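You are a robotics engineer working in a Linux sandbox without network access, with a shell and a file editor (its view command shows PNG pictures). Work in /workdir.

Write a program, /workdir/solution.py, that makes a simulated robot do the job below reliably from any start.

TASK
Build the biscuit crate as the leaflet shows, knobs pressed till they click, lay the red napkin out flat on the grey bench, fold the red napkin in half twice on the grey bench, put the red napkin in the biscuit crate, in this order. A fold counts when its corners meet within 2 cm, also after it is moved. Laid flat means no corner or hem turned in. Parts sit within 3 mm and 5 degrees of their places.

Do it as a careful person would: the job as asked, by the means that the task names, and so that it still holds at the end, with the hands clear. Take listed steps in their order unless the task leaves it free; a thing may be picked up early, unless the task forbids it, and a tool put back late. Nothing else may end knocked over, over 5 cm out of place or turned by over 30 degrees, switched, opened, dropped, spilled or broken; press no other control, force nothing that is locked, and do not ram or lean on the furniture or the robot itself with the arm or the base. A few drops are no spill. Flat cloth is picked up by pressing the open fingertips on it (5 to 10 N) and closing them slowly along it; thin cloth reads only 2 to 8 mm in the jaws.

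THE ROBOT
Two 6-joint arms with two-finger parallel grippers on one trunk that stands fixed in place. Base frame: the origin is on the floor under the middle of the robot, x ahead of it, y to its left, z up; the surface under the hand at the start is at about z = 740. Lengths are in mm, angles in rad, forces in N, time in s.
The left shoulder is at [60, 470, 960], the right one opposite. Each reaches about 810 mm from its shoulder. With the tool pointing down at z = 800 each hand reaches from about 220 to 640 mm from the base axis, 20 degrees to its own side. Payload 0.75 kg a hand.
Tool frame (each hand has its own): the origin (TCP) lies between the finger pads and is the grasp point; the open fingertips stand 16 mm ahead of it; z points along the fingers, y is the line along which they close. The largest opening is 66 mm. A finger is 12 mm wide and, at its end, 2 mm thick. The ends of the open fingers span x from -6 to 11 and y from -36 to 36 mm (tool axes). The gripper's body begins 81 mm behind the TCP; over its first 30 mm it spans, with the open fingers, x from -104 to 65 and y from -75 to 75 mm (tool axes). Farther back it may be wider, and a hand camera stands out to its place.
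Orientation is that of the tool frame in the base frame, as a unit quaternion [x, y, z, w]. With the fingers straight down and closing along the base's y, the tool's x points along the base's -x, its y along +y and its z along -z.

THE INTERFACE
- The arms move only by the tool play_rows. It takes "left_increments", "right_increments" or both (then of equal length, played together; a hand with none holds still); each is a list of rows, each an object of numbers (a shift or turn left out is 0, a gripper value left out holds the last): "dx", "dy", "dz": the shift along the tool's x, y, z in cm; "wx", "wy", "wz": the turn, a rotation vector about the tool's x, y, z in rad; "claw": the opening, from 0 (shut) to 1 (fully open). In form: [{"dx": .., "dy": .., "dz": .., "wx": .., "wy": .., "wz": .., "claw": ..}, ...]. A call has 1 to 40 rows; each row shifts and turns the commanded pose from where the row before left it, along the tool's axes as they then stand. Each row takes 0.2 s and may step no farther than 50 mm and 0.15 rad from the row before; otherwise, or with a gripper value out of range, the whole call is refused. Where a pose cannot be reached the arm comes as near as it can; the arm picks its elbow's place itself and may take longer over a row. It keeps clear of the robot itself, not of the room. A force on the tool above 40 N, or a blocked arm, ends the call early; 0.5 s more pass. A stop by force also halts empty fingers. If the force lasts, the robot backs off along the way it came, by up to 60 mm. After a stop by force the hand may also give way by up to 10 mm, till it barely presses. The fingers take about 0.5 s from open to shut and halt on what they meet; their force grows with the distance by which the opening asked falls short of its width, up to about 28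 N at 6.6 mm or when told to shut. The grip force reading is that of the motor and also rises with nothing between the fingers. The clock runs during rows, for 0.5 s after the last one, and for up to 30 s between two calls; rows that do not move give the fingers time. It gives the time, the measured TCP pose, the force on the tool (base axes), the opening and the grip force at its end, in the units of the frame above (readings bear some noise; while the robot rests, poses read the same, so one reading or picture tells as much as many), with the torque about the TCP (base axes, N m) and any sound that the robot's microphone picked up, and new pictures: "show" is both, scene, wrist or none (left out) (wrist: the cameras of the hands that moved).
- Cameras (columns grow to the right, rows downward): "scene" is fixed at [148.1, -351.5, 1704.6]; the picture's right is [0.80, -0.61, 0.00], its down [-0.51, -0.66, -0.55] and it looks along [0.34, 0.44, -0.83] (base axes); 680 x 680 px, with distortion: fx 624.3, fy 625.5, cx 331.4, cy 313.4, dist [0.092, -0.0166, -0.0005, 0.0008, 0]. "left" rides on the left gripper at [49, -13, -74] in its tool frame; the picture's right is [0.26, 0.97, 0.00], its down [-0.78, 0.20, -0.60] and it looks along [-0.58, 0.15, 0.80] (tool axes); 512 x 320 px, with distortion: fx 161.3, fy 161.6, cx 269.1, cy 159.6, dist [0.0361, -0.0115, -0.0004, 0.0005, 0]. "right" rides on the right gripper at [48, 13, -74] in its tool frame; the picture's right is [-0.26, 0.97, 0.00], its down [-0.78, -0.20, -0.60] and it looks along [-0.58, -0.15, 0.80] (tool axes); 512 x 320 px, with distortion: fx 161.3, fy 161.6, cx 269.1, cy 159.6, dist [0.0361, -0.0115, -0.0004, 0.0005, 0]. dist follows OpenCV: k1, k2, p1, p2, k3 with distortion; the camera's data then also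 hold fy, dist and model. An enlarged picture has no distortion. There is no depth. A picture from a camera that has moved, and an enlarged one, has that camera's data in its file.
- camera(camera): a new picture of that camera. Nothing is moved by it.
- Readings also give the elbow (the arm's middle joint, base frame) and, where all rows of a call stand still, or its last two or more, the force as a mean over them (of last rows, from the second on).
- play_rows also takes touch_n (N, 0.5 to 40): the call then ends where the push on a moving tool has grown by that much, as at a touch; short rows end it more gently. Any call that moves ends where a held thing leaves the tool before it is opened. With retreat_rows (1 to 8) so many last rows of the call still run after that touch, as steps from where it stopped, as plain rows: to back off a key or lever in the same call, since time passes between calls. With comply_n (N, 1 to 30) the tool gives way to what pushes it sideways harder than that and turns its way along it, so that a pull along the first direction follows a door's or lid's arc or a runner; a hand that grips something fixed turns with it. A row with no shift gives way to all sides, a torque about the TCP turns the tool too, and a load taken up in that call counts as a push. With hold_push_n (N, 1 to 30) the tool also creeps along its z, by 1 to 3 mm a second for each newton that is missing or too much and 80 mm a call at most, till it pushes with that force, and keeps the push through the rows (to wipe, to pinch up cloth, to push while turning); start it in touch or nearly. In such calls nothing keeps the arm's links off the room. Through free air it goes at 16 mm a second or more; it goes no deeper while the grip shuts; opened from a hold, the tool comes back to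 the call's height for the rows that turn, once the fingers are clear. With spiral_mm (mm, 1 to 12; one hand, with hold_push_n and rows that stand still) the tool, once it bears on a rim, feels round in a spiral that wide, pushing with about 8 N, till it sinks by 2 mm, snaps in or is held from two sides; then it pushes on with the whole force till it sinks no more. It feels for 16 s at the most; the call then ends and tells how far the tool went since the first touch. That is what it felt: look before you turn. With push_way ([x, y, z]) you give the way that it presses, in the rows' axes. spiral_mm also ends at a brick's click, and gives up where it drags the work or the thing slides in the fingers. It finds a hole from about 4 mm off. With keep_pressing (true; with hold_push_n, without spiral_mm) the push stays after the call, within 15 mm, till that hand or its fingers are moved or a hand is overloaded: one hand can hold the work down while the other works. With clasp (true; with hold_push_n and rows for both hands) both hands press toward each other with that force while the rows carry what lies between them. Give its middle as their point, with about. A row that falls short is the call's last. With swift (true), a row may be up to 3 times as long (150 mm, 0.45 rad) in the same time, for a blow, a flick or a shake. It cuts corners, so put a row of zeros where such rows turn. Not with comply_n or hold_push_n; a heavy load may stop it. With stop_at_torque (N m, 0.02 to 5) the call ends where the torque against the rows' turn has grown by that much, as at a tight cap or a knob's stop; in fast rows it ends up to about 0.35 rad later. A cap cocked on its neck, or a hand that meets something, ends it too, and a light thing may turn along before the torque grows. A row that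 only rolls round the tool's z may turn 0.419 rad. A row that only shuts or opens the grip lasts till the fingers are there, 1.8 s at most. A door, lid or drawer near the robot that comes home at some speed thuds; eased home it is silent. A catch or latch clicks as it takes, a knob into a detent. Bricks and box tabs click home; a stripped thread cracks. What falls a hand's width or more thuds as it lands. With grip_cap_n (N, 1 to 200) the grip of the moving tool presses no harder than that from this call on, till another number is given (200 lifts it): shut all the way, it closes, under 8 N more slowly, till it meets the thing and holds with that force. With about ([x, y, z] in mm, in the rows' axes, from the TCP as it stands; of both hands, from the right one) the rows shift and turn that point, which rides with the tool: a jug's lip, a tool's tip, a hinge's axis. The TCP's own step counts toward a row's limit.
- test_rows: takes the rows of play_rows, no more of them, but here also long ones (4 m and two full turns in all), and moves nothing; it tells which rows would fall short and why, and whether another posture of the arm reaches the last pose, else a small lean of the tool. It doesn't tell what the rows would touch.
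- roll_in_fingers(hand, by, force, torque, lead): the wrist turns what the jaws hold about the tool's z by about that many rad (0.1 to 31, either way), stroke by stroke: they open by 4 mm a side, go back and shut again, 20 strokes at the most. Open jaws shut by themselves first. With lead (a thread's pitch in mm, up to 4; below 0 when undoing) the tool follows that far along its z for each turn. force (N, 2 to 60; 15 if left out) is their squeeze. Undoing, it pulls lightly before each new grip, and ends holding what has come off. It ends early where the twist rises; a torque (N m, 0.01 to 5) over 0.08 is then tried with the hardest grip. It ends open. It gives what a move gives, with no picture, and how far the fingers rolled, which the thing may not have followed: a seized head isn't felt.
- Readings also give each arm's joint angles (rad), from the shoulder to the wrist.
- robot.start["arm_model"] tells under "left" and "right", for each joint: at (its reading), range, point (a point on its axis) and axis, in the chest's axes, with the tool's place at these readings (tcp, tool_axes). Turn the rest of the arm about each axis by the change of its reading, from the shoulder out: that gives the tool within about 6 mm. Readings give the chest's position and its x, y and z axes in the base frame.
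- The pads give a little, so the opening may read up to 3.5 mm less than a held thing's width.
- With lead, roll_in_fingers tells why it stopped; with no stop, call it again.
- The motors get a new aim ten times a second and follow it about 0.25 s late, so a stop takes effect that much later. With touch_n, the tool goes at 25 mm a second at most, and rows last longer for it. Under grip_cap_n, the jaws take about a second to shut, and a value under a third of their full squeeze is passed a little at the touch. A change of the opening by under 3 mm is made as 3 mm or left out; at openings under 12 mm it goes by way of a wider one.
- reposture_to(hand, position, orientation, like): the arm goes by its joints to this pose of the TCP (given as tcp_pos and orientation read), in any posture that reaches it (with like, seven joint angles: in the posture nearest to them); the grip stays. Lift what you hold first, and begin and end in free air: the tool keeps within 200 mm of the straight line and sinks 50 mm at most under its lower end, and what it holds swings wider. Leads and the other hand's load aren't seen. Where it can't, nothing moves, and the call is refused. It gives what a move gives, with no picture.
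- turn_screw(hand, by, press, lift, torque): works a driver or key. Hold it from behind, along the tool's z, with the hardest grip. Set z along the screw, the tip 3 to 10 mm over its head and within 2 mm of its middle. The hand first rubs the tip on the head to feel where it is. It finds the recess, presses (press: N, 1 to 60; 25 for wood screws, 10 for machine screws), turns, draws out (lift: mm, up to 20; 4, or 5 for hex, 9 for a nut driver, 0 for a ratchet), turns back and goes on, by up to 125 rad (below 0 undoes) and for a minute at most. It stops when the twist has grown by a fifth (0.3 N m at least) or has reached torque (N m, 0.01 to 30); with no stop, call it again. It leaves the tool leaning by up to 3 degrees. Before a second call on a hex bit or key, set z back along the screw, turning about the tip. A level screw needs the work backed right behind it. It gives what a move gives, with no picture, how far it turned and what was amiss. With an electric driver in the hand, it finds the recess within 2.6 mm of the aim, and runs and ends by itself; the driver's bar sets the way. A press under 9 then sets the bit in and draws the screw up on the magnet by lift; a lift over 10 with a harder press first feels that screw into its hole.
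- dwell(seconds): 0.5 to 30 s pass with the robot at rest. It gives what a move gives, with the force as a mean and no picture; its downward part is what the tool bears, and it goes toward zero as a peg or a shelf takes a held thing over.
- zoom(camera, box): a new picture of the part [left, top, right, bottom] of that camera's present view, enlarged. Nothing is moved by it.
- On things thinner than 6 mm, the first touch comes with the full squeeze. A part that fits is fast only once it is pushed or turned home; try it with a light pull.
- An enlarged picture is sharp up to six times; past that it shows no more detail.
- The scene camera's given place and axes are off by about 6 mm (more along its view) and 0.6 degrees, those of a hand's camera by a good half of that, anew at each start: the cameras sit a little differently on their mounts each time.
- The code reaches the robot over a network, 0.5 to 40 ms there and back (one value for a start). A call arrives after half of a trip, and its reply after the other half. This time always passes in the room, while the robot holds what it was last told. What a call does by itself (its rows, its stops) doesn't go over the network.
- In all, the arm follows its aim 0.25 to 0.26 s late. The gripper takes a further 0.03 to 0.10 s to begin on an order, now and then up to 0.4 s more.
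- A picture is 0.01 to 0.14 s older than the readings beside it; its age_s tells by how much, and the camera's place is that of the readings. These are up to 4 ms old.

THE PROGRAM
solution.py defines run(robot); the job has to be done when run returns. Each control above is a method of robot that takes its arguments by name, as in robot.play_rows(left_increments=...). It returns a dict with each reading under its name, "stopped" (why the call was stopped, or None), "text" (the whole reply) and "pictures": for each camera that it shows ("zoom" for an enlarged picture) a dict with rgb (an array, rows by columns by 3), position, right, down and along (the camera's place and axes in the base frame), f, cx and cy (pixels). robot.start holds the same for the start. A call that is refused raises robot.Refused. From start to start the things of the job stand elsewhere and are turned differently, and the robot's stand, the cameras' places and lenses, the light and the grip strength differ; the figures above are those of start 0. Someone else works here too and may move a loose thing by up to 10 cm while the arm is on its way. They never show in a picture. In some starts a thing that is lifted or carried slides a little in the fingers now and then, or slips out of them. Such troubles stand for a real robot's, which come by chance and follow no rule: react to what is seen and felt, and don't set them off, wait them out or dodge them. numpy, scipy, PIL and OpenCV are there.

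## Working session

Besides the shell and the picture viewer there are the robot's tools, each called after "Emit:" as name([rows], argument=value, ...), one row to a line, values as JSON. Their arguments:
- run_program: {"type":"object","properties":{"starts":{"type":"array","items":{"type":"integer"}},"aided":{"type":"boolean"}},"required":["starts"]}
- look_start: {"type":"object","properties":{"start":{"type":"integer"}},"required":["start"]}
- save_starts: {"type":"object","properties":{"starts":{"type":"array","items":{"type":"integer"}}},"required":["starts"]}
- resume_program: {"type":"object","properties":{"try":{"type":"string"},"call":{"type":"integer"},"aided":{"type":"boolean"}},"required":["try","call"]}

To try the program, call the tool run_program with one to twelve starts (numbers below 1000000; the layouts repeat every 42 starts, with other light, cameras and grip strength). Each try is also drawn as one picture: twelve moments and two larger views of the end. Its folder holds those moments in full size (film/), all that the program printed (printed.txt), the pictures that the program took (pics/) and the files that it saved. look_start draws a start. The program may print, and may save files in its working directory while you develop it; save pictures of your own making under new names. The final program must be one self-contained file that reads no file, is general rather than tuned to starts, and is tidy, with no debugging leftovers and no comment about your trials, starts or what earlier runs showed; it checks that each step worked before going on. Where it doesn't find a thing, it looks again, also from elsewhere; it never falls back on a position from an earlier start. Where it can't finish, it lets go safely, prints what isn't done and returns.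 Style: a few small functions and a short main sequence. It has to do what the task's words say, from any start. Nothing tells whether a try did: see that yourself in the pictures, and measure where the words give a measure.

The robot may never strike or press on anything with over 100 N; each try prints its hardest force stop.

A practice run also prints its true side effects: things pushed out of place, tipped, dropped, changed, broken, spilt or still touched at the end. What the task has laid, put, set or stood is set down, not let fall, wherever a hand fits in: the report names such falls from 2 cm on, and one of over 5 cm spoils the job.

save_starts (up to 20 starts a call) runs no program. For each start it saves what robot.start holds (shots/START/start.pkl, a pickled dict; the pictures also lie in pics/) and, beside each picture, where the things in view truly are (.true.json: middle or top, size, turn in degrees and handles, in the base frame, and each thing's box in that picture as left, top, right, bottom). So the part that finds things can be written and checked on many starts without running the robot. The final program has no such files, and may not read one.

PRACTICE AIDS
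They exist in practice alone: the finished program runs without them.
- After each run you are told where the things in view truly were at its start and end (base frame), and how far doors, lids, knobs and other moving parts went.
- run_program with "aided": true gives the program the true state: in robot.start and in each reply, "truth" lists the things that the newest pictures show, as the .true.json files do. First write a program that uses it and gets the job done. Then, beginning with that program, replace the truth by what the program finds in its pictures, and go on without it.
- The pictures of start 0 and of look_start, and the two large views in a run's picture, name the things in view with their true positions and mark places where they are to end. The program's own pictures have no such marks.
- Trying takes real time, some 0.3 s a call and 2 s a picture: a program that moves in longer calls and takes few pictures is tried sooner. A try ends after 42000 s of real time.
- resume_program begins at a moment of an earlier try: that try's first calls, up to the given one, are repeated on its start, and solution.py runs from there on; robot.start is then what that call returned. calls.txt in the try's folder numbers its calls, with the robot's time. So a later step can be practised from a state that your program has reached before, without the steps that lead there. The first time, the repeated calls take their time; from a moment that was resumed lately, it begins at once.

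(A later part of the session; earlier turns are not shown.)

Emit:
run_program(starts=[53,74,83,68,45,47,50,56,61,64,71,78], aided=true)

```text
start 53: the program ran to its end; ended at 2160 s after 1476 calls; force stops 0; side effects: none; picture: runs/158_start53/film.png
truly, at the start (base frame, mm): crate base middle [474.0, 113.0, 779.0], turned -98.0 degrees; green fir side middle [488.0, 453.0, 773.0], turned 4.0 degrees; red star side middle [490.0, 418.0, 773.0], turned 4.0 degrees; cream arched side middle [493.0, 383.0, 784.0], turned 4.0 degrees; green fir side middle [495.0, 348.0, 773.0], turned 4.0 degrees; handle rail middle [483.0, 534.0, 781.0], turned 4.0 degrees; handle rail middle [485.0, 491.0, 781.0], turned 4.0 degrees; red corner knob middle [316.0, 535.0, 758.0], turned 38.0 degrees; red corner knob middle [283.0, 463.0, 751.0], turned 68.0 degrees; red corner knob middle [277.0, 412.0, 751.0], turned 69.0 degrees; red corner knob middle [319.0, 326.0, 759.0], turned -81.0 degrees; red napkin middle [439.0, -151.0, 758.0], its own corners [[398.0, -193.0, 741.0], [344.0, -123.0, 755.0], [399.0, -32.0, 741.0], [522.0, -210.0, 742.0]], 30% lying open; biscuit crate top [474.0, 113.0, 749.0], turned -98.0 degrees; crate parts board middle [464.0, 436.0, 750.0], turned -86.0 degrees
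truly, at the end (base frame, mm): crate base middle [389.0, -396.0, 779.0], turned -96.0 degrees; green fir side middle [488.0, 453.0, 773.0], turned 4.0 degrees; red star side middle [490.0, 418.0, 773.0], turned 4.0 degrees; cream arched side middle [456.0, -420.0, 753.0], turned 82.0 degrees; green fir side middle [495.0, 348.0, 773.0], turned 4.0 degrees; handle rail middle [483.0, 534.0, 781.0], turned 4.0 degrees; handle rail middle [485.0, 491.0, 781.0], turned 4.0 degrees; red corner knob middle [316.0, 535.0, 758.0], turned 39.0 degrees; red corner knob middle [283.0, 463.0, 751.0], turned 68.0 degrees; red corner knob middle [277.0, 412.0, 751.0], turned 69.0 degrees; red corner knob middle [319.0, 326.0, 759.0], turned -81.0 degrees; red napkin middle [408.0, -148.0, 745.0], its own corners [[205.0, -128.0, 708.0], [340.0, -74.0, 752.0], [644.0, -140.0, 741.0], [332.0, -214.0, 742.0]], 46% lying open; grey bench top [645.0, 80.0, 740.0], turned 90.0 degrees; biscuit crate top [389.0, -396.0, 749.0], turned -96.0 degrees; crate parts board middle [464.0, 436.0, 750.0], turned -86.0 degrees
BUILD FAILED a side or a rail has fallen over
Not done: the napkin is not laid flat.

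start 74: the program ran to its end; ended at 2068 s after 1334 calls; force stops 3, the hardest at 49 N; side effects: none; picture: runs/158_start74/film.png
truly, at the start (base frame, mm): crate base middle [493.0, 104.0, 779.0], turned -88.0 degrees; green fir side middle [474.0, 486.0, 773.0], turned -1.0 degrees; red star side middle [473.0, 451.0, 773.0], turned -1.0 degrees; cream arched side middle [472.0, 416.0, 784.0], turned -1.0 degrees; green fir side middle [471.0, 381.0, 773.0], turned -1.0 degrees; handle rail middle [475.0, 566.0, 781.0], turned -1.0 degrees; handle rail middle [474.0, 524.0, 781.0], turned -1.0 degrees; red corner knob middle [293.0, 553.0, 759.0], turned 8.0 degrees; red corner knob middle [309.0, 501.0, 762.0], turned -91.0 degrees; red corner knob middle [308.0, 447.0, 762.0], turned -91.0 degrees; red corner knob middle [290.0, 382.0, 759.0], turned -26.0 degrees; red napkin middle [422.0, -213.0, 757.0], its own corners [[355.0, -265.0, 741.0], [327.0, -172.0, 745.0], [432.0, -129.0, 741.0], [509.0, -331.0, 741.0]], 34% lying open; grey bench top [645.0, 80.0, 740.0], turned 90.0 degrees; biscuit crate top [493.0, 104.0, 749.0], turned -88.0 degrees; crate parts board middle [448.0, 471.0, 750.0], turned -91.0 degrees
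truly, at the end (base frame, mm): crate base middle [372.0, -396.0, 779.0], turned -93.0 degrees; green fir side middle [366.0, -511.0, 775.0], turned 177.0 degrees; red star side middle [258.0, -390.0, 775.0], turned -93.0 degrees; cream arched side middle [487.0, -402.0, 786.0], turned 87.0 degrees; green fir side middle [379.0, -281.0, 775.0], turned -3.0 degrees; handle rail middle [366.0, -511.0, 822.0], turned 177.0 degrees; handle rail middle [379.0, -281.0, 822.0], turned -3.0 degrees; red corner knob middle [481.0, -517.0, 823.0], turned 112.0 degrees; red corner knob middle [263.0, -275.0, 823.0], turned -156.0 degrees; red corner knob middle [493.0, -287.0, 823.0], turned -121.0 degrees; red corner knob middle [251.0, -504.0, 823.0], turned 38.0 degrees; red napkin middle [483.0, 12.0, 743.0], its own corners [[303.0, -129.0, 741.0], [337.0, 95.0, 741.0], [667.0, 106.0, 741.0], [635.0, -143.0, 741.0]], 80% lying open; grey bench top [645.0, 80.0, 740.0], turned 90.0 degrees; biscuit crate top [372.0, -396.0, 749.0], turned -93.0 degrees; crate parts board middle [444.0, 471.0, 750.0], turned -91.0 degrees
Not done: the napkin is not laid flat.

start 83: the program ran to its end; ended at 1567 s after 1195 calls; force stops 0; side effects: none; picture: runs/158_start83/film.png
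truly, at the start (base frame, mm): crate base middle [496.0, 184.0, 779.0], turned -92.0 degrees; green fir side middle [467.0, 479.0, 773.0], turned 4.0 degrees; red star side middle [470.0, 444.0, 773.0], turned 4.0 degrees; cream arched side middle [472.0, 409.0, 784.0], turned 4.0 degrees; green fir side middle [474.0, 374.0, 773.0], turned 4.0 degrees; handle rail middle [462.0, 559.0, 781.0], turned 4.0 degrees; handle rail middle [465.0, 517.0, 781.0], turned 4.0 degrees; red corner knob middle [293.0, 559.0, 759.0], turned -94.0 degrees; red corner knob middle [292.0, 444.0, 759.0], turned -136.0 degrees; red corner knob middle [318.0, 286.0, 751.0], turned 168.0 degrees; red corner knob middle [321.0, 400.0, 759.0], turned -76.0 degrees; red napkin middle [421.0, -200.0, 756.0], its own corners [[400.0, -248.0, 741.0], [329.0, -202.0, 741.0], [418.0, -84.0, 741.0], [551.0, -245.0, 742.0]], 33% lying open; grey bench top [645.0, 80.0, 740.0], turned 90.0 degrees; biscuit crate top [496.0, 184.0, 749.0], turned -92.0 degrees; crate parts board middle [443.0, 462.0, 750.0], turned -86.0 degrees
truly, at the end (base frame, mm): crate base middle [642.0, -352.0, 779.0], turned -92.0 degrees; green fir side middle [638.0, -467.0, 775.0], turned 178.0 degrees; red star side middle [527.0, -349.0, 775.0], turned -92.0 degrees; cream arched side middle [757.0, -355.0, 786.0], turned 88.0 degrees; green fir side middle [645.0, -237.0, 775.0], turned -2.0 degrees; handle rail middle [638.0, -467.0, 822.0], turned 178.0 degrees; handle rail middle [645.0, -237.0, 822.0], turned -2.0 degrees; red corner knob middle [760.0, -240.0, 823.0], turned 98.0 degrees; red corner knob middle [753.0, -470.0, 823.0], turned 101.0 degrees; red corner knob middle [523.0, -464.0, 823.0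], turned 19.0 degrees; red corner knob middle [530.0, -234.0, 823.0], turned -138.0 degrees; red napkin middle [634.0, -356.0, 759.0], its own corners [[696.0, -435.0, 757.0], [714.0, -429.0, 762.0], [711.0, -429.0, 753.0], [715.0, -433.0, 756.0]], 24% lying open; grey bench top [645.0, 80.0, 740.0], turned 90.0 degrees; biscuit crate top [642.0, -352.0, 749.0], turned -92.0 degrees; crate parts board middle [443.0, 462.0, 750.0], turned -86.0 degrees
stowed [1561.8, 1190]

start 68: the program ran to its end; ended at 2080 s after 1392 calls; force stops 4, the hardest at 52 N; side effects: none; picture: runs/158_start68/film.png
truly, at the start (base frame, mm): crate base middle [446.0, 95.0, 779.0], turned -90.0 degrees; green fir side middle [475.0, 405.0, 773.0], turned 0.0 degrees; red star side middle [475.0, 370.0, 773.0], turned 0.0 degrees; cream arched side middle [475.0, 335.0, 784.0], turned 0.0 degrees; green fir side middle [475.0, 300.0, 773.0], turned 0.0 degrees; handle rail middle [475.0, 486.0, 781.0], turned 0.0 degrees; handle rail middle [475.0, 443.0, 781.0], turned 0.0 degrees; red corner knob middle [310.0, 470.0, 762.0], turned -90.0 degrees; red corner knob middle [310.0, 417.0, 762.0], turned -90.0 degrees; red corner knob middle [278.0, 513.0, 751.0], turned -180.0 degrees; red corner knob middle [272.0, 318.0, 754.0], turned 147.0 degrees; red napkin middle [414.0, -251.0, 755.0], its own corners [[397.0, -292.0, 741.0], [324.0, -241.0, 741.0], [349.0, -167.0, 741.0], [556.0, -302.0, 741.0]], 31% lying open; grey bench top [645.0, 30.0, 740.0], turned 90.0 degrees; biscuit crate top [446.0, 95.0, 749.0], turned -90.0 degrees; crate parts board middle [450.0, 390.0, 750.0], turned -90.0 degrees
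truly, at the end (base frame, mm): crate base middle [396.0, -394.0, 779.0], turned -93.0 degrees; green fir side middle [390.0, -509.0, 775.0], turned 177.0 degrees; red star side middle [280.0, -388.0, 775.0], turned -93.0 degrees; cream arched side middle [511.0, -398.0, 786.0], turned 87.0 degrees; green fir side middle [401.0, -279.0, 775.0], turned -3.0 degrees; handle rail middle [391.0, -509.0, 822.0], turned 177.0 degrees; handle rail middle [401.0, -279.0, 822.0], turned -3.0 degrees; red corner knob middle [275.0, -504.0, 823.0], turned 118.0 degrees; red corner knob middle [286.0, -274.0, 823.0], turned -130.0 degrees; red corner knob middle [505.0, -514.0, 823.0], turned 98.0 degrees; red corner knob middle [516.0, -285.0, 823.0], turned -78.0 degrees; red napkin middle [558.0, -3.0, 744.0], its own corners [[653.0, -70.0, 741.0], [622.0, -78.0, 743.0], [638.0, -81.0, 741.0], [634.0, -79.0, 742.0]], 27% lying open; grey bench top [645.0, 30.0, 740.0], turned 90.0 degrees; biscuit crate top [396.0, -394.0, 749.0], turned -93.0 degrees; crate parts board middle [447.0, 390.0, 750.0], turned -90.0 degrees
Not done: the napkin is not neatly folded.

start 45: the program ran to its end; ended at 2130 s after 1447 calls; force stops 5, the hardest at 41 N; side effects: none; picture: runs/158_start45/film.png
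truly, at the start (base frame, mm): crate base middle [493.0, 64.0, 779.0], turned -78.0 degrees; green fir side middle [475.0, 405.0, 773.0], turned 0.0 degrees; red star side middle [475.0, 370.0, 773.0], turned 0.0 degrees; cream arched side middle [475.0, 335.0, 784.0], turned 0.0 degrees; green fir side middle [475.0, 300.0, 773.0], turned 0.0 degrees; handle rail middle [475.0, 486.0, 781.0], turned 0.0 degrees; handle rail middle [475.0, 443.0, 781.0], turned 0.0 degrees; red corner knob middle [302.0, 489.0, 759.0], turned -78.0 degrees; red corner knob middle [277.0, 421.0, 752.0], turned 149.0 degrees; red corner knob middle [320.0, 347.0, 759.0], turned -102.0 degrees; red corner knob middle [268.0, 248.0, 750.0], turned -119.0 degrees; red napkin middle [428.0, -245.0, 756.0], its own corners [[388.0, -284.0, 741.0], [329.0, -238.0, 754.0], [415.0, -145.0, 741.0], [532.0, -329.0, 741.0]], 35% lying open; grey bench top [645.0, 30.0, 740.0], turned 90.0 degrees; biscuit crate top [493.0, 64.0, 749.0], turned -78.0 degrees; crate parts board middle [450.0, 390.0, 750.0], turned -90.0 degrees
truly, at the end (base frame, mm): crate base middle [369.0, -390.0, 779.0], turned -93.0 degrees; green fir side middle [364.0, -505.0, 775.0], turned 177.0 degrees; red star side middle [254.0, -383.0, 775.0], turned -93.0 degrees; cream arched side middle [484.0, -395.0, 786.0], turned 87.0 degrees; green fir side middle [376.0, -275.0, 775.0], turned -3.0 degrees; handle rail middle [363.0, -504.0, 822.0], turned 177.0 degrees; handle rail middle [375.0, -275.0, 822.0], turned -3.0 degrees; red corner knob middle [260.0, -269.0, 824.0], turned 104.0 degrees; red corner knob middle [264.0, -502.0, 823.0], turned 138.0 degrees; red corner knob middle [656.0, 14.0, 750.0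], turned -161.0 degrees; red corner knob middle [631.0, 262.0, 751.0], turned -103.0 degrees; red napkin middle [461.0, -4.0, 741.0], its own corners [[293.0, -84.0, 743.0], [297.0, -86.0, 741.0], [632.0, -81.0, 741.0], [627.0, -80.0, 744.0]], 51% lying open; grey bench top [645.0, 30.0, 740.0], turned 90.0 degrees; biscuit crate top [369.0, -390.0, 749.0], turned -93.0 degrees; crate parts board middle [450.0, 390.0, 750.0], turned -90.0 degrees
Not done: a knob is on its peg but was not heard to click.
Not done: a knob is on its peg but was not heard to click.
Not done: a knob is on its peg but was not heard to click.
Not done: a knob is on its peg but was not heard to click.
Not done: the napkin is not folded twice.

start 47: the program ran to its end; ended at 2053 s after 1373 calls; force stops 1, the hardest at 52 N; side effects: none; picture: runs/158_start47/film.png
truly, at the start (base frame, mm): crate base middle [435.0, 98.0, 779.0], turned -83.0 degrees; green fir side middle [469.0, 404.0, 773.0], turned 3.0 degrees; red star side middle [471.0, 369.0, 773.0], turned 3.0 degrees; cream arched side middle [473.0, 334.0, 784.0], turned 3.0 degrees; green fir side middle [475.0, 299.0, 773.0], turned 3.0 degrees; handle rail middle [465.0, 485.0, 781.0], turned 3.0 degrees; handle rail middle [467.0, 442.0, 781.0], turned 3.0 degrees; red corner knob middle [309.0, 509.0, 751.0], turned 95.0 degrees; red corner knob middle [305.0, 441.0, 759.0], turned -124.0 degrees; red corner knob middle [259.0, 345.0, 751.0], turned 161.0 degrees; red corner knob middle [330.0, 303.0, 759.0], turned -12.0 degrees; red napkin middle [483.0, -229.0, 757.0], its own corners [[441.0, -255.0, 740.0], [388.0, -229.0, 757.0], [434.0, -199.0, 771.0], [572.0, -304.0, 741.0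]], 25% lying open; grey bench top [645.0, 30.0, 740.0], turned 90.0 degrees; biscuit crate top [435.0, 98.0, 749.0], turned -83.0 degrees; crate parts board middle [445.0, 387.0, 750.0], turned -87.0 degrees; biscuit crate leaflet middle [765.0, 154.0, 873.0], turned -85.0 degrees
truly, at the end (base frame, mm): crate base middle [388.0, -394.0, 779.0], turned -93.0 degrees; green fir side middle [382.0, -509.0, 775.0], turned 177.0 degrees; red star side middle [273.0, -387.0, 775.0], turned -93.0 degrees; cream arched side middle [503.0, -400.0, 786.0], turned 87.0 degrees; green fir side middle [395.0, -279.0, 775.0], turned -3.0 degrees; handle rail middle [381.0, -509.0, 822.0], turned 177.0 degrees; handle rail middle [395.0, -278.0, 822.0], turned -3.0 degrees; red corner knob middle [509.0, -286.0, 823.0], turned -71.0 degrees; red corner knob middle [496.0, -515.0, 823.0], turned 137.0 degrees; red corner knob middle [266.0, -502.0, 823.0], turned 60.0 degrees; red corner knob middle [280.0, -272.0, 823.0], turned 164.0 degrees; red napkin middle [466.0, 14.0, 743.0], its own corners [[628.0, -147.0, 741.0], [615.0, 155.0, 753.0], [326.0, 118.0, 741.0], [292.0, -134.0, 741.0]], 82% lying open; grey bench top [645.0, 30.0, 740.0], turned 90.0 degrees; crate parts board middle [445.0, 387.0, 750.0], turned -87.0 degrees
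Not done: the napkin is not laid flat.

start 50: the program crashed; ended at 512 s after 490 calls; force stops 0; side effects: none; picture: runs/158_start50/film.png
truly, at the start (base frame, mm): crate base middle [453.0, 37.0, 779.0], turned -94.0 degrees; green fir side middle [475.0, 405.0, 773.0], turned 0.0 degrees; red star side middle [475.0, 370.0, 773.0], turned 0.0 degrees; cream arched side middle [475.0, 335.0, 784.0], turned 0.0 degrees; green fir side middle [475.0, 300.0, 773.0], turned 0.0 degrees; handle rail middle [475.0, 486.0, 781.0], turned 0.0 degrees; handle rail middle [475.0, 443.0, 781.0], turned 0.0 degrees; red corner knob middle [321.0, 252.0, 751.0], turned -108.0 degrees; red corner knob middle [309.0, 559.0, 751.0], turned -146.0 degrees; red corner knob middle [310.0, 363.0, 762.0], turned -90.0 degrees; red corner knob middle [310.0, 310.0, 762.0], turned -90.0 degrees; red napkin middle [412.0, -228.0, 756.0], its own corners [[368.0, -260.0, 741.0], [331.0, -180.0, 741.0], [420.0, -91.0, 741.0], [509.0, -326.0, 741.0]], 34% lying open; grey bench top [645.0, 30.0, 740.0], turned 90.0 degrees; biscuit crate top [453.0, 37.0, 749.0], turned -94.0 degrees; crate parts board middle [450.0, 390.0, 750.0], turned -90.0 degrees
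truly, at the end (base frame, mm): crate base middle [403.0, 43.0, 779.0], turned -91.0 degrees; green fir side middle [401.0, -73.0, 775.0], turned 179.0 degrees; red star side middle [288.0, 45.0, 775.0], turned -91.0 degrees; cream arched side middle [519.0, 40.0, 786.0], turned 89.0 degrees; green fir side middle [406.0, 157.0, 775.0], turned -1.0 degrees; handle rail middle [401.0, -73.0, 822.0], turned 179.0 degrees; handle rail middle [405.0, 158.0, 822.0], turned -1.0 degrees; red corner knob middle [390.0, 361.0, 771.0], turned -81.0 degrees; red corner knob middle [309.0, 559.0, 751.0], turned -146.0 degrees; red corner knob middle [521.0, 155.0, 823.0], turned 176.0 degrees; red corner knob middle [291.0, 160.0, 823.0], turned -116.0 degrees; red napkin middle [627.0, -351.0, 757.0], its own corners [[559.0, -333.0, 753.0], [625.0, -223.0, 742.0], [681.0, -383.0, 741.0], [632.0, -476.0, 741.0]], 24% lying open; grey bench top [645.0, 30.0, 740.0], turned 90.0 degrees; biscuit crate top [403.0, 43.0, 749.0], turned -91.0 degrees; crate parts board middle [448.0, 390.0, 750.0], turned -90.0 degrees
Traceback (most recent call last):
  File "solution.py", line 2557, in run
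    build_crate(cell)
    ~~~~~~~~~~~^^^^^^
  File "solution.py", line 2694, in build_crate
    try: _build(cell)
         ~~~~~~^^^^^^
  File "solution.py", line 2532, in build_crate
    persist(cell, fit_knobs, 3)
    ~~~~~~~^^^^^^^^^^^^^^^^^^^^
  File "solution.py", line 2510, in persist
    return step(cell)
  File "solution.py", line 1478, in fit_knobs
    knob = None if place is None else measure_knob(cell, place)
                                      ~~~~~~~~~~~~^^^^^^^^^^^^^
  File "solution.py", line 1257, in measure_knob
    draw('knob', views, [knob], cell.things)
    ~~~~^^^^^^^^^^^^^^^^^^^^^^^^^^^^^^^^^^^^
  File "solution.py", line 2617, in draw
    cv2.imwrite('v%04d_%s.jpg' % (CLOCK[1], name), np.hstack(ims)[..., ::-1])
                                                   ~~~~~~~~~^^^^^
ValueError: need at least one array to concatenate

start 56: the program ran to its end; ended at 2064 s after 1396 calls; force stops 1, the hardest at 50 N; side effects: none; picture: runs/158_start56/film.png
truly, at the start (base frame, mm): crate base middle [452.0, 79.0, 779.0], turned -91.0 degrees; green fir side middle [490.0, 415.0, 773.0], turned -2.0 degrees; red star side middle [489.0, 380.0, 773.0], turned -2.0 degrees; cream arched side middle [488.0, 345.0, 784.0], turned -2.0 degrees; green fir side middle [487.0, 310.0, 773.0], turned -2.0 degrees; handle rail middle [493.0, 496.0, 781.0], turned -2.0 degrees; handle rail middle [491.0, 453.0, 781.0], turned -2.0 degrees; red corner knob middle [328.0, 534.0, 754.0], turned 70.0 degrees; red corner knob middle [331.0, 336.0, 759.0], turned -90.0 degrees; red corner knob middle [350.0, 376.0, 759.0], turned -148.0 degrees; red corner knob middle [275.0, 390.0, 751.0], turned -146.0 degrees; red napkin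 middle [435.0, -220.0, 755.0], its own corners [[391.0, -259.0, 740.0], [336.0, -200.0, 741.0], [387.0, -98.0, 741.0], [567.0, -285.0, 741.0]], 36% lying open; grey bench top [645.0, 30.0, 740.0], turned 90.0 degrees; biscuit crate top [452.0, 79.0, 749.0], turned -91.0 degrees; crate parts board middle [465.0, 401.0, 750.0], turned -92.0 degrees
truly, at the end (base frame, mm): crate base middle [391.0, -404.0, 779.0], turned -92.0 degrees; green fir side middle [386.0, -519.0, 775.0], turned 178.0 degrees; red star side middle [276.0, -399.0, 775.0], turned -92.0 degrees; cream arched side middle [506.0, -408.0, 786.0], turned 88.0 degrees; green fir side middle [396.0, -289.0, 775.0], turned -3.0 degrees; handle rail middle [386.0, -519.0, 822.0], turned 178.0 degrees; handle rail middle [396.0, -289.0, 822.0], turned -2.0 degrees; red corner knob middle [281.0, -284.0, 823.0], turned 87.0 degrees; red corner knob middle [271.0, -514.0, 823.0], turned 27.0 degrees; red corner knob middle [501.0, -523.0, 823.0], turned 131.0 degrees; red corner knob middle [511.0, -294.0, 823.0], turned -109.0 degrees; red napkin middle [465.0, -20.0, 742.0], its own corners [[287.0, 134.0, 745.0], [318.0, -176.0, 757.0], [634.0, -145.0, 757.0], [621.0, 154.0, 745.0]], 95% lying open; grey bench top [645.0, 30.0, 740.0], turned 90.0 degrees; crate parts board middle [465.0, 401.0, 750.0], turned -92.0 degrees
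Not done: the napkin is not laid flat.

start 61: the program ran to its end; ended at 2151 s after 1362 calls; force stops 0; side effects: none; picture: runs/158_start61/film.png
truly, at the start (base frame, mm): crate base middle [437.0, 102.0, 779.0], turned -106.0 degrees; green fir side middle [475.0, 405.0, 773.0], turned 0.0 degrees; red star side middle [475.0, 370.0, 773.0], turned 0.0 degrees; cream arched side middle [475.0, 335.0, 784.0], turned 0.0 degrees; green fir side middle [475.0, 300.0, 773.0], turned 0.0 degrees; handle rail middle [475.0, 486.0, 781.0], turned 0.0 degrees; handle rail middle [475.0, 443.0, 781.0], turned 0.0 degrees; red corner knob middle [299.0, 479.0, 759.0], turned -13.0 degrees; red corner knob middle [261.0, 425.0, 751.0], turned 164.0 degrees; red corner knob middle [310.0, 363.0, 762.0], turned -90.0 degrees; red corner knob middle [254.0, 345.0, 750.0], turned -25.0 degrees; red napkin middle [420.0, -253.0, 758.0], its own corners [[373.0, -277.0, 741.0], [326.0, -198.0, 741.0], [430.0, -179.0, 741.0], [474.0, -373.0, 742.0]], 29% lying open; grey bench top [645.0, 30.0, 740.0], turned 90.0 degrees; biscuit crate top [437.0, 102.0, 749.0], turned -106.0 degrees; crate parts board middle [450.0, 390.0, 750.0], turned -90.0 degrees
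truly, at the end (base frame, mm): crate base middle [376.0, -412.0, 779.0], turned -93.0 degrees; green fir side middle [371.0, -527.0, 775.0], turned 177.0 degrees; red star side middle [261.0, -407.0, 775.0], turned -93.0 degrees; cream arched side middle [491.0, -418.0, 786.0], turned 87.0 degrees; green fir side middle [382.0, -297.0, 775.0], turned -3.0 degrees; handle rail middle [370.0, -527.0, 821.0], turned 177.0 degrees; handle rail middle [382.0, -297.0, 822.0], turned -3.0 degrees; red corner knob middle [496.0, -303.0, 823.0], turned 126.0 degrees; red corner knob middle [255.0, -521.0, 823.0], turned -166.0 degrees; red corner knob middle [266.0, -292.0, 823.0], turned -121.0 degrees; red corner knob middle [485.0, -532.0, 823.0], turned -127.0 degrees; red napkin middle [470.0, -18.0, 742.0], its own corners [[302.0, -180.0, 741.0], [635.0, -176.0, 741.0], [643.0, 141.0, 741.0], [315.0, 149.0, 741.0]], 97% lying open; grey bench top [645.0, 30.0, 740.0], turned 90.0 degrees; crate parts board middle [449.0, 390.0, 750.0], turned -90.0 degrees
Not done: the napkin is not laid flat.

start 64: the program ran to its end; ended at 2027 s after 1305 calls; force stops 1, the hardest at 52 N; side effects: none; picture: runs/158_start64/film.png
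truly, at the start (base frame, mm): crate base middle [481.0, 47.0, 779.0], turned -86.0 degrees; green fir side middle [477.0, 427.0, 773.0], turned -2.0 degrees; red star side middle [476.0, 392.0, 773.0], turned -2.0 degrees; cream arched side middle [475.0, 357.0, 784.0], turned -2.0 degrees; green fir side middle [474.0, 322.0, 773.0], turned -2.0 degrees; handle rail middle [480.0, 508.0, 781.0], turned -2.0 degrees; handle rail middle [479.0, 465.0, 781.0], turned -2.0 degrees; red corner knob middle [341.0, 517.0, 759.0], turned 17.0 degrees; red corner knob middle [282.0, 369.0, 753.0], turned 142.0 degrees; red corner knob middle [333.0, 344.0, 759.0], turned 16.0 degrees; red corner knob middle [309.0, 257.0, 751.0], turned -137.0 degrees; red napkin middle [483.0, -229.0, 757.0], its own corners [[441.0, -255.0, 740.0], [388.0, -229.0, 757.0], [434.0, -199.0, 771.0], [572.0, -304.0, 741.0]], 25% lying open; grey bench top [645.0, 30.0, 740.0], turned 90.0 degrees; crate parts board middle [452.0, 413.0, 750.0], turned -92.0 degrees
truly, at the end (base frame, mm): crate base middle [364.0, -423.0, 779.0], turned -92.0 degrees; green fir side middle [359.0, -537.0, 775.0], turned 178.0 degrees; red star side middle [249.0, -419.0, 775.0], turned -92.0 degrees; cream arched side middle [479.0, -427.0, 786.0], turned 88.0 degrees; green fir side middle [368.0, -308.0, 775.0], turned -2.0 degrees; handle rail middle [359.0, -538.0, 821.0], turned 178.0 degrees; handle rail middle [368.0, -308.0, 822.0], turned -2.0 degrees; red corner knob middle [482.0, -311.0, 823.0], turned 6.0 degrees; red corner knob middle [475.0, -541.0, 823.0], turned 147.0 degrees; red corner knob middle [245.0, -534.0, 823.0], turned 51.0 degrees; red corner knob middle [252.0, -304.0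, 823.0], turned -121.0 degrees; red napkin middle [419.0, -4.0, 742.0], its own corners [[269.0, -170.0, 744.0], [272.0, 152.0, 745.0], [578.0, 164.0, 741.0], [584.0, -169.0, 743.0]], 93% lying open; grey bench top [645.0, 30.0, 740.0], turned 90.0 degrees; biscuit crate top [364.0, -423.0, 749.0], turned -92.0 degrees; crate parts board middle [452.0, 413.0, 750.0], turned -92.0 degrees
Not done: the napkin is not laid flat.

start 71: the program ran to its end; ended at 2140 s after 1406 calls; force stops 2, the hardest at 69 N; side effects: none; picture: runs/158_start71/film.png
truly, at the start (base frame, mm): crate base middle [446.0, 82.0, 779.0], turned -92.0 degrees; green fir side middle [475.0, 405.0, 773.0], turned 0.0 degrees; red star side middle [475.0, 370.0, 773.0], turned 0.0 degrees; cream arched side middle [475.0, 335.0, 784.0], turned 0.0 degrees; green fir side middle [475.0, 300.0, 773.0], turned 0.0 degrees; handle rail middle [475.0, 486.0, 781.0], turned 0.0 degrees; handle rail middle [475.0, 443.0, 781.0], turned 0.0 degrees; red corner knob middle [310.0, 470.0, 762.0], turned -90.0 degrees; red corner knob middle [418.0, 258.0, 751.0], turned -155.0 degrees; red corner knob middle [324.0, 391.0, 759.0], turned 116.0 degrees; red corner knob middle [310.0, 310.0, 762.0], turned -90.0 degrees; red napkin middle [433.0, -210.0, 756.0], its own corners [[394.0, -251.0, 741.0], [335.0, -190.0, 742.0], [381.0, -106.0, 741.0], [548.0, -275.0, 741.0]], 33% lying open; grey bench top [645.0, 30.0, 740.0], turned 90.0 degrees; biscuit crate top [446.0, 82.0, 749.0], turned -92.0 degrees; crate parts board middle [450.0, 390.0, 750.0], turned -90.0 degrees
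truly, at the end (base frame, mm): crate base middle [371.0, -402.0, 779.0], turned -92.0 degrees; green fir side middle [368.0, -517.0, 775.0], turned 178.0 degrees; red star side middle [256.0, -399.0, 775.0], turned -92.0 degrees; cream arched side middle [486.0, -406.0, 786.0], turned -92.0 degrees; green fir side middle [375.0, -287.0, 775.0], turned -2.0 degrees; handle rail middle [367.0, -518.0, 822.0], turned 178.0 degrees; handle rail middle [375.0, -287.0, 822.0], turned -2.0 degrees; red corner knob middle [490.0, -291.0, 823.0], turned -135.0 degrees; red corner knob middle [252.0, -513.0, 823.0], turned 53.0 degrees; red corner knob middle [482.0, -521.0, 823.0], turned 86.0 degrees; red corner knob middle [260.0, -283.0, 823.0], turned -121.0 degrees; red napkin middle [529.0, 3.0, 747.0], its own corners [[617.0, -140.0, 767.0], [496.0, -80.0, 741.0], [335.0, 96.0, 741.0], [569.0, 148.0, 745.0]], 49% lying open; grey bench top [645.0, 30.0, 740.0], turned 90.0 degrees; crate parts board middle [449.0, 390.0, 750.0], turned -90.0 degrees
Not done: the napkin is not laid flat.

start 78: the program ran to its end; ended at 2024 s after 1384 calls; force stops 5, the hardest at 59 N; side effects: none; picture: runs/158_start78/film.png
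truly, at the start (base frame, mm): crate base middle [430.0, 54.0, 779.0], turned -111.0 degrees; green fir side middle [475.0, 405.0, 773.0], turned 0.0 degrees; red star side middle [475.0, 370.0, 773.0], turned 0.0 degrees; cream arched side middle [475.0, 335.0, 784.0], turned 0.0 degrees; green fir side middle [475.0, 300.0, 773.0], turned 0.0 degrees; handle rail middle [475.0, 486.0, 781.0], turned 0.0 degrees; handle rail middle [475.0, 443.0, 781.0], turned 0.0 degrees; red corner knob middle [297.0, 308.0, 759.0], turned 26.0 degrees; red corner knob middle [285.0, 261.0, 751.0], turned -15.0 degrees; red corner knob middle [267.0, 405.0, 751.0], turned -137.0 degrees; red corner knob middle [499.0, 269.0, 753.0], turned -71.0 degrees; red napkin middle [435.0, -219.0, 757.0], its own corners [[403.0, -262.0, 741.0], [344.0, -197.0, 741.0], [428.0, -112.0, 741.0], [533.0, -303.0, 741.0]], 34% lying open; grey bench top [645.0, 30.0, 740.0], turned 90.0 degrees; biscuit crate top [430.0, 54.0, 749.0], turned -111.0 degrees; crate parts board middle [450.0, 390.0, 750.0], turned -90.0 degrees
truly, at the end (base frame, mm): crate base middle [384.0, -395.0, 779.0], turned -92.0 degrees; green fir side middle [380.0, -510.0, 775.0], turned 178.0 degrees; red star side middle [269.0, -391.0, 775.0], turned -92.0 degrees; cream arched side middle [499.0, -399.0, 786.0], turned 88.0 degrees; green fir side middle [388.0, -280.0, 775.0], turned -2.0 degrees; handle rail middle [380.0, -510.0, 822.0], turned 178.0 degrees; handle rail middle [389.0, -281.0, 821.0], turned -2.0 degrees; red corner knob middle [265.0, -506.0, 823.0], turned 22.0 degrees; red corner knob middle [503.0, -284.0, 823.0], turned 65.0 degrees; red corner knob middle [273.0, -276.0, 823.0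], turned 2.0 degrees; red corner knob middle [495.0, -514.0, 823.0], turned 103.0 degrees; red napkin middle [549.0, -10.0, 743.0], its own corners [[628.0, -82.0, 748.0], [612.0, -83.0, 758.0], [633.0, -81.0, 741.0], [632.0, -83.0, 741.0]], 26% lying open; grey bench top [645.0, 30.0, 740.0], turned 90.0 degrees; biscuit crate top [384.0, -395.0, 749.0], turned -92.0 degrees; crate parts board middle [449.0, 390.0, 750.0], turned -90.0 degrees
stowed [1320.5, 991]
Not done: the napkin is not neatly folded.
```

```bash
cd /workdir; ls runs | tail -14; for d in runs/158_*; do echo == $d; grep -E "CHECKPOINT|RETRY|FAILED|STOWED|gaps (laid|stroked|in |out)" $d/log.txt | cut -c1-110; done
```

```text
156_start13
157_start13
158_start45
158_start47
158_start50
158_start53
158_start56
158_start61
158_start64
158_start68
158_start71
158_start74
158_start78
158_start83
== runs/158_start45
 334 #349 CHECKPOINT walls
 803 #718 CHECKPOINT built
 837 #739 CHECKPOINT room
1037 #841 CHECKPOINT flat
1085 #869       gaps out [4, 333, 331, 335, 333, 3]
1085 #869 CHECKPOINT once
1093 #875       gaps laid2 [4, 333, 331, 335, 333, 3]
1125 #892       gaps laid2 [4, 332, 330, 334, 332, 3]
1152 #908       gaps laid2 [4, 331, 329, 333, 331, 3]
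1178 #924       gaps laid2 [3, 332, 330, 333, 331, 3]
1204 #940       gaps laid2 [4, 331, 329, 332, 330, 3]
1230 #956       gaps laid2 [3, 332, 330, 333, 331, 3]
1256 #972       gaps laid2 [4, 330, 328, 331, 329, 3]
1275 #982 RETRY stow_napkin the napkin is not folded twice
1884 #1300 CHECKPOINT flat
1931 #1328       gaps out [5, 340, 335, 336, 331, 6]
1931 #1328 CHECKPOINT once
1939 #1334       gaps laid2 [5, 340, 335, 336, 331, 6]
1972 #1351       gaps laid2 [5, 340, 335, 336, 331, 6]
1998 #1367       gaps laid2 [6, 341, 336, 336, 331, 6]
2024 #1383       gaps laid2 [6, 340, 335, 335, 330, 6]
2050 #1399       gaps laid2 [5, 338, 333, 334, 329, 6]
2076 #1415       gaps laid2 [5, 339, 334, 335, 330, 6]
2102 #1431       gaps laid2 [5, 338, 333, 334, 329, 6]
2120 #1441 RETRY stow_napkin the napkin is not folded twice
2120 #1441 FAILED the napkin is not folded twice
== runs/158_start47
 418 #414 CHECKPOINT walls
 867 #760 CHECKPOINT built
 901 #781 CHECKPOINT room
1566 #1112 CHECKPOINT flat
1611 #1140       gaps out [7, 331, 325, 333, 327, 6]
1611 #1140 CHECKPOINT once
1619 #1146       gaps laid2 [7, 331, 325, 333, 327, 6]
1651 #1163       gaps laid2 [7, 332, 325, 334, 327, 7]
1695 #1197       gaps out [6, 22, 16, 25, 17, 9]
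1704 #1203       gaps laid4 [6, 22, 16, 25, 17, 9]
1704 #1203 RETRY stow_napkin the napkin is not neatly folded
2043 #1367 RETRY stow_napkin the napkin is not laid flat
2043 #1367 FAILED the napkin is not laid flat
== runs/158_start50
 359 #369 CHECKPOINT walls
== runs/158_start53
 165 #208 RETRY <lambda> the left arm cannot reach [517.  57. 852.]
 333 #410 RETRY <lambda> the left arm cannot reach [517.  28. 844.]
 354 #433 RETRY <lambda> a side or a rail has fallen over
 371 #454 RETRY <lambda> a side or a rail has fallen over
 371 #454 BUILD FAILED a side or a rail has fallen over
 377 #459 CHECKPOINT built
 407 #490 RETRY make_room the crate is not to be seen
 443 #523 CHECKPOINT room
2151 #1470 RETRY stow_napkin the napkin is not laid flat
2151 #1470 FAILED the napkin is not laid flat
== runs/158_start56
 341 #356 CHECKPOINT walls
 720 #660 CHECKPOINT built
 751 #680 CHECKPOINT room
1364 #991 CHECKPOINT flat
1408 #1019       gaps out [335, 335, 4, 6, 332, 332]
1408 #1019 CHECKPOINT once
1413 #1023       gaps laid2 [335, 335, 4, 6, 332, 332]
1442 #1038       gaps laid2 [332, 332, 4, 6, 329, 329]
1464 #1052       gaps laid2 [334, 334, 3, 5, 332, 332]
1509 #1086       gaps out [22, 13, 3, 22, 20, 15]
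1514 #1091       gaps laid4 [22, 13, 3, 22, 20, 15]
1534 #1102       gaps laid4 [23, 13, 4, 23, 20, 15]
1555 #1114 CHECKPOINT twice
1581 #1132 CHECKPOINT ahead
1584 #1136       gaps laid4 [18, 11, 3, 22, 16, 14]
1608 #1149       gaps laid4 [18, 11, 4, 21, 15, 14]
1630 #1161       gaps laid4 [18, 11, 3, 21, 15, 13]
1662 #1177 CHECKPOINT over
1670 #1179       gaps laid [25, 9, 5, 26, 20, 12]
1679 #1188       gaps in [43, 26, 15, 25, 29, 16]
1704 #1205       gaps stroked [46, 23, 12, 30, 34, 15]
1704 #1205 RETRY stow_napkin the napkin does not lie folded in the crate
1713 #1214 RETRY stow_napkin the right arm cannot reach [ 639. -334.  770.]
2055 #1390 RETRY stow_napkin the napkin is not laid flat
2055 #1390 FAILED the napkin is not laid flat
== runs/158_start61
 403 #403 CHECKPOINT walls
 671 #610 CHECKPOINT built
 705 #631 CHECKPOINT room
1253 #914 CHECKPOINT flat
1300 #943       gaps out [322, 343, 19, 31, 312, 332]
1300 #943 CHECKPOINT once
1304 #947       gaps laid2 [322, 343, 19, 31, 312, 332]
1304 #947 RETRY stow_napkin the napkin is not neatly folded
2142 #1356 RETRY stow_napkin the napkin is not laid flat
2142 #1356 FAILED the napkin is not laid flat
== runs/158_start64
 376 #370 CHECKPOINT walls
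 716 #626 CHECKPOINT built
 754 #650 CHECKPOINT room
2017 #1299 RETRY stow_napkin the napkin is not laid flat
2017 #1299 FAILED the napkin is not laid flat
== runs/158_start68
 333 #344 CHECKPOINT walls
 686 #612 CHECKPOINT built
 718 #632 CHECKPOINT room
1066 #807 CHECKPOINT flat
1206 #887 CHECKPOINT flat
1252 #915       gaps out [337, 338, 11, 4, 330, 331]
1252 #915 CHECKPOINT once
1261 #921       gaps laid2 [337, 338, 11, 4, 330, 331]
1295 #938       gaps laid2 [338, 339, 10, 4, 331, 332]
1343 #972       gaps out [19, 12, 9, 12, 18, 17]
1354 #980       gaps laid4 [19, 12, 9, 12, 18, 17]
1379 #993       gaps laid4 [19, 13, 9, 16, 16, 17]
1400 #1005 CHECKPOINT twice
1427 #1023 CHECKPOINT ahead
1436 #1029       gaps laid4 [11, 11, 8, 11, 12, 17]
1460 #1042       gaps laid4 [13, 10, 9, 12, 13, 17]
1481 #1054       gaps laid4 [14, 10, 10, 12, 13, 17]
1497 #1066       gaps laid4 [13, 10, 9, 12, 13, 17]
1530 #1082 CHECKPOINT over
1538 #1084       gaps laid [20, 9, 11, 24, 15, 19]
1548 #1093       gaps in [38, 15, 13, 31, 28, 17]
1574 #1110       gaps stroked [37, 18, 14, 28, 24, 17]
1574 #1110 RETRY stow_napkin the napkin does not lie folded in the crate
1919 #1293 CHECKPOINT flat
1968 #1321       gaps out [6, 337, 332, 331, 326, 5]
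1968 #1321 CHECKPOINT once
1976 #1327       gaps laid2 [6, 337, 332, 331, 326, 5]
2010 #1344       gaps laid2 [5, 336, 332, 331, 327, 5]
2065 #1380       gaps out [32, 19, 21, 16, 12, 5]
2076 #1388       gaps laid4 [32, 19, 21, 16, 12, 5]
2076 #1388 RETRY stow_napkin the napkin is not neatly folded
2076 #1388 FAILED the napkin is not neatly folded
== runs/158_start71
 330 #345 CHECKPOINT walls
 573 #539 CHECKPOINT built
 605 #559 CHECKPOINT room
 856 #688 CHECKPOINT flat
 899 #716       gaps out [1, 332, 330, 331, 329, 5]
 899 #716 CHECKPOINT once
 904 #720       gaps laid2 [1, 332, 330, 331, 329, 5]
 933 #735       gaps laid2 [2, 330, 328, 328, 326, 4]
 956 #749       gaps laid2 [1, 331, 329, 330, 329, 4]
1005 #784       gaps out [5, 17, 36, 12, 35, 39]
1010 #788       gaps laid4 [5, 17, 36, 12, 35, 39]
1010 #788 RETRY stow_napkin the napkin is not neatly folded
1434 #1002 CHECKPOINT flat
1479 #1030       gaps out [331, 335, 12, 6, 327, 331]
1479 #1030 CHECKPOINT once
1483 #1034       gaps laid2 [331, 335, 12, 6, 327, 331]
1512 #1049       gaps laid2 [327, 331, 12, 7, 323, 327]
1535 #1063       gaps laid2 [328, 332, 12, 7, 324, 328]
1576 #1096       gaps out [12, 12, 14, 6, 12, 6]
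1581 #1100       gaps laid4 [12, 12, 14, 6, 12, 6]
1600 #1111       gaps laid4 [13, 13, 15, 6, 12, 6]
1617 #1122       gaps laid4 [12, 13, 15, 5, 12, 7]
1638 #1134 CHECKPOINT twice
1665 #1152 CHECKPOINT ahead
1668 #1156       gaps laid4 [12, 13, 15, 5, 9, 4]
1693 #1169       gaps laid4 [12, 13, 16, 5, 10, 5]
1714 #1181       gaps laid4 [13, 14, 16, 5, 10, 4]
1746 #1197 CHECKPOINT over
1754 #1199       gaps laid [182, 180, 180, 5, 17, 14]
1764 #1208       gaps in [225, 220, 210, 4, 26, 24]
1789 #1225       gaps stroked [228, 226, 218, 3, 25, 24]
1789 #1225 RETRY stow_napkin the napkin does not lie folded in the crate
2131 #1400 RETRY stow_napkin the napkin is not laid flat
2131 #1400 FAILED the napkin is not laid flat
== runs/158_start74
 338 #353 CHECKPOINT walls
 630 #576 CHECKPOINT built
 668 #600 CHECKPOINT room
1125 #832 CHECKPOINT flat
1169 #860       gaps out [3, 335, 334, 333, 332, 3]
1169 #860 CHECKPOINT once
1173 #864       gaps laid2 [3, 335, 334, 333, 332, 3]
1202 #879       gaps laid2 [4, 335, 334, 332, 331, 4]
1244 #912       gaps out [9, 15, 26, 6, 17, 13]
1249 #916       gaps laid4 [9, 15, 26, 6, 17, 13]
1249 #916 RETRY stow_napkin the napkin is not neatly folded
1745 #1168 CHECKPOINT flat
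1789 #1196       gaps out [25, 342, 335, 324, 317, 16]
1789 #1196 CHECKPOINT once
1794 #1200       gaps laid2 [25, 342, 335, 324, 317, 16]
1794 #1200 RETRY stow_napkin the napkin is not neatly folded
2059 #1328 RETRY stow_napkin the napkin is not laid flat
2059 #1328 FAILED the napkin is not laid flat
== runs/158_start78
 340 #354 CHECKPOINT walls
 731 #650 CHECKPOINT built
 762 #670 CHECKPOINT room
1010 #794 CHECKPOINT flat
1053 #822       gaps out [329, 332, 2, 4, 331, 334]
1053 #822 CHECKPOINT once
1057 #826       gaps laid2 [329, 332, 2, 4, 331, 334]
1086 #841       gaps laid2 [329, 332, 3, 3, 332, 335]
1130 #873       gaps out [3, 6, 7, 4, 10, 13]
1135 #877       gaps laid4 [3, 6, 7, 4, 10, 13]
1154 #888       gaps laid4 [3, 6, 8, 4, 10, 13]
1175 #900 CHECKPOINT twice
1202 #918 CHECKPOINT ahead
1205 #922       gaps laid4 [1, 4, 9, 4, 9, 11]
1229 #935       gaps laid4 [1, 5, 7, 4, 8, 11]
1250 #947       gaps laid4 [2, 5, 7, 4, 9, 10]
1278 #963 CHECKPOINT over
1286 #965       gaps laid [3, 7, 1, 4, 3, 7]
1295 #974       gaps in [12, 20, 5, 9, 16, 25]
1320 #991       gaps stroked [10, 19, 6, 10, 15, 24]
1320 #991 STOWED
1320 #991 RETRY stow_napkin once more
1886 #1289 CHECKPOINT flat
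1930 #1317       gaps out [5, 328, 326, 325, 323, 2]
1930 #1317 CHECKPOINT once
1934 #1321       gaps laid2 [5, 328, 326, 325, 323, 2]
1964 #1336       gaps laid2 [5, 328, 326, 327, 325, 2]
2016 #1376       gaps out [19, 9, 8, 27, 26, 2]
2021 #1380       gaps laid4 [19, 9, 8, 27, 26, 2]
2021 #1380 RETRY stow_napkin the napkin is not neatly folded
2021 #1380 FAILED the napkin is not neatly folded
== runs/158_start83
 498 #491 CHECKPOINT walls
 933 #823 CHECKPOINT built
 968 #846 CHECKPOINT room
1232 #981 CHECKPOINT flat
1277 #1009       gaps out [2, 331, 333, 332, 334, 2]
1277 #1009 CHECKPOINT once
1284 #1015       gaps laid2 [2, 331, 333, 332, 334, 2]
1317 #1032       gaps laid2 [1, 331, 331, 331, 331, 2]
1360 #1065       gaps out [11, 11, 12, 17, 14, 4]
1368 #1072       gaps laid4 [11, 11, 12, 17, 14, 4]
1392 #1085       gaps laid4 [10, 12, 14, 15, 14, 5]
1413 #1097 CHECKPOINT twice
1440 #1115 CHECKPOINT ahead
1446 #1121       gaps laid4 [11, 10, 13, 14, 12, 5]
1471 #1134       gaps laid4 [12, 11, 14, 14, 12, 5]
1492 #1146       gaps laid4 [11, 12, 14, 14, 12, 5]
1519 #1162 CHECKPOINT over
1527 #1164       gaps laid [10, 9, 13, 13, 11, 7]
1537 #1173       gaps in [17, 16, 20, 10, 9, 7]
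1562 #1190       gaps stroked [20, 17, 19, 9, 7, 6]
1562 #1190 STOWED
```

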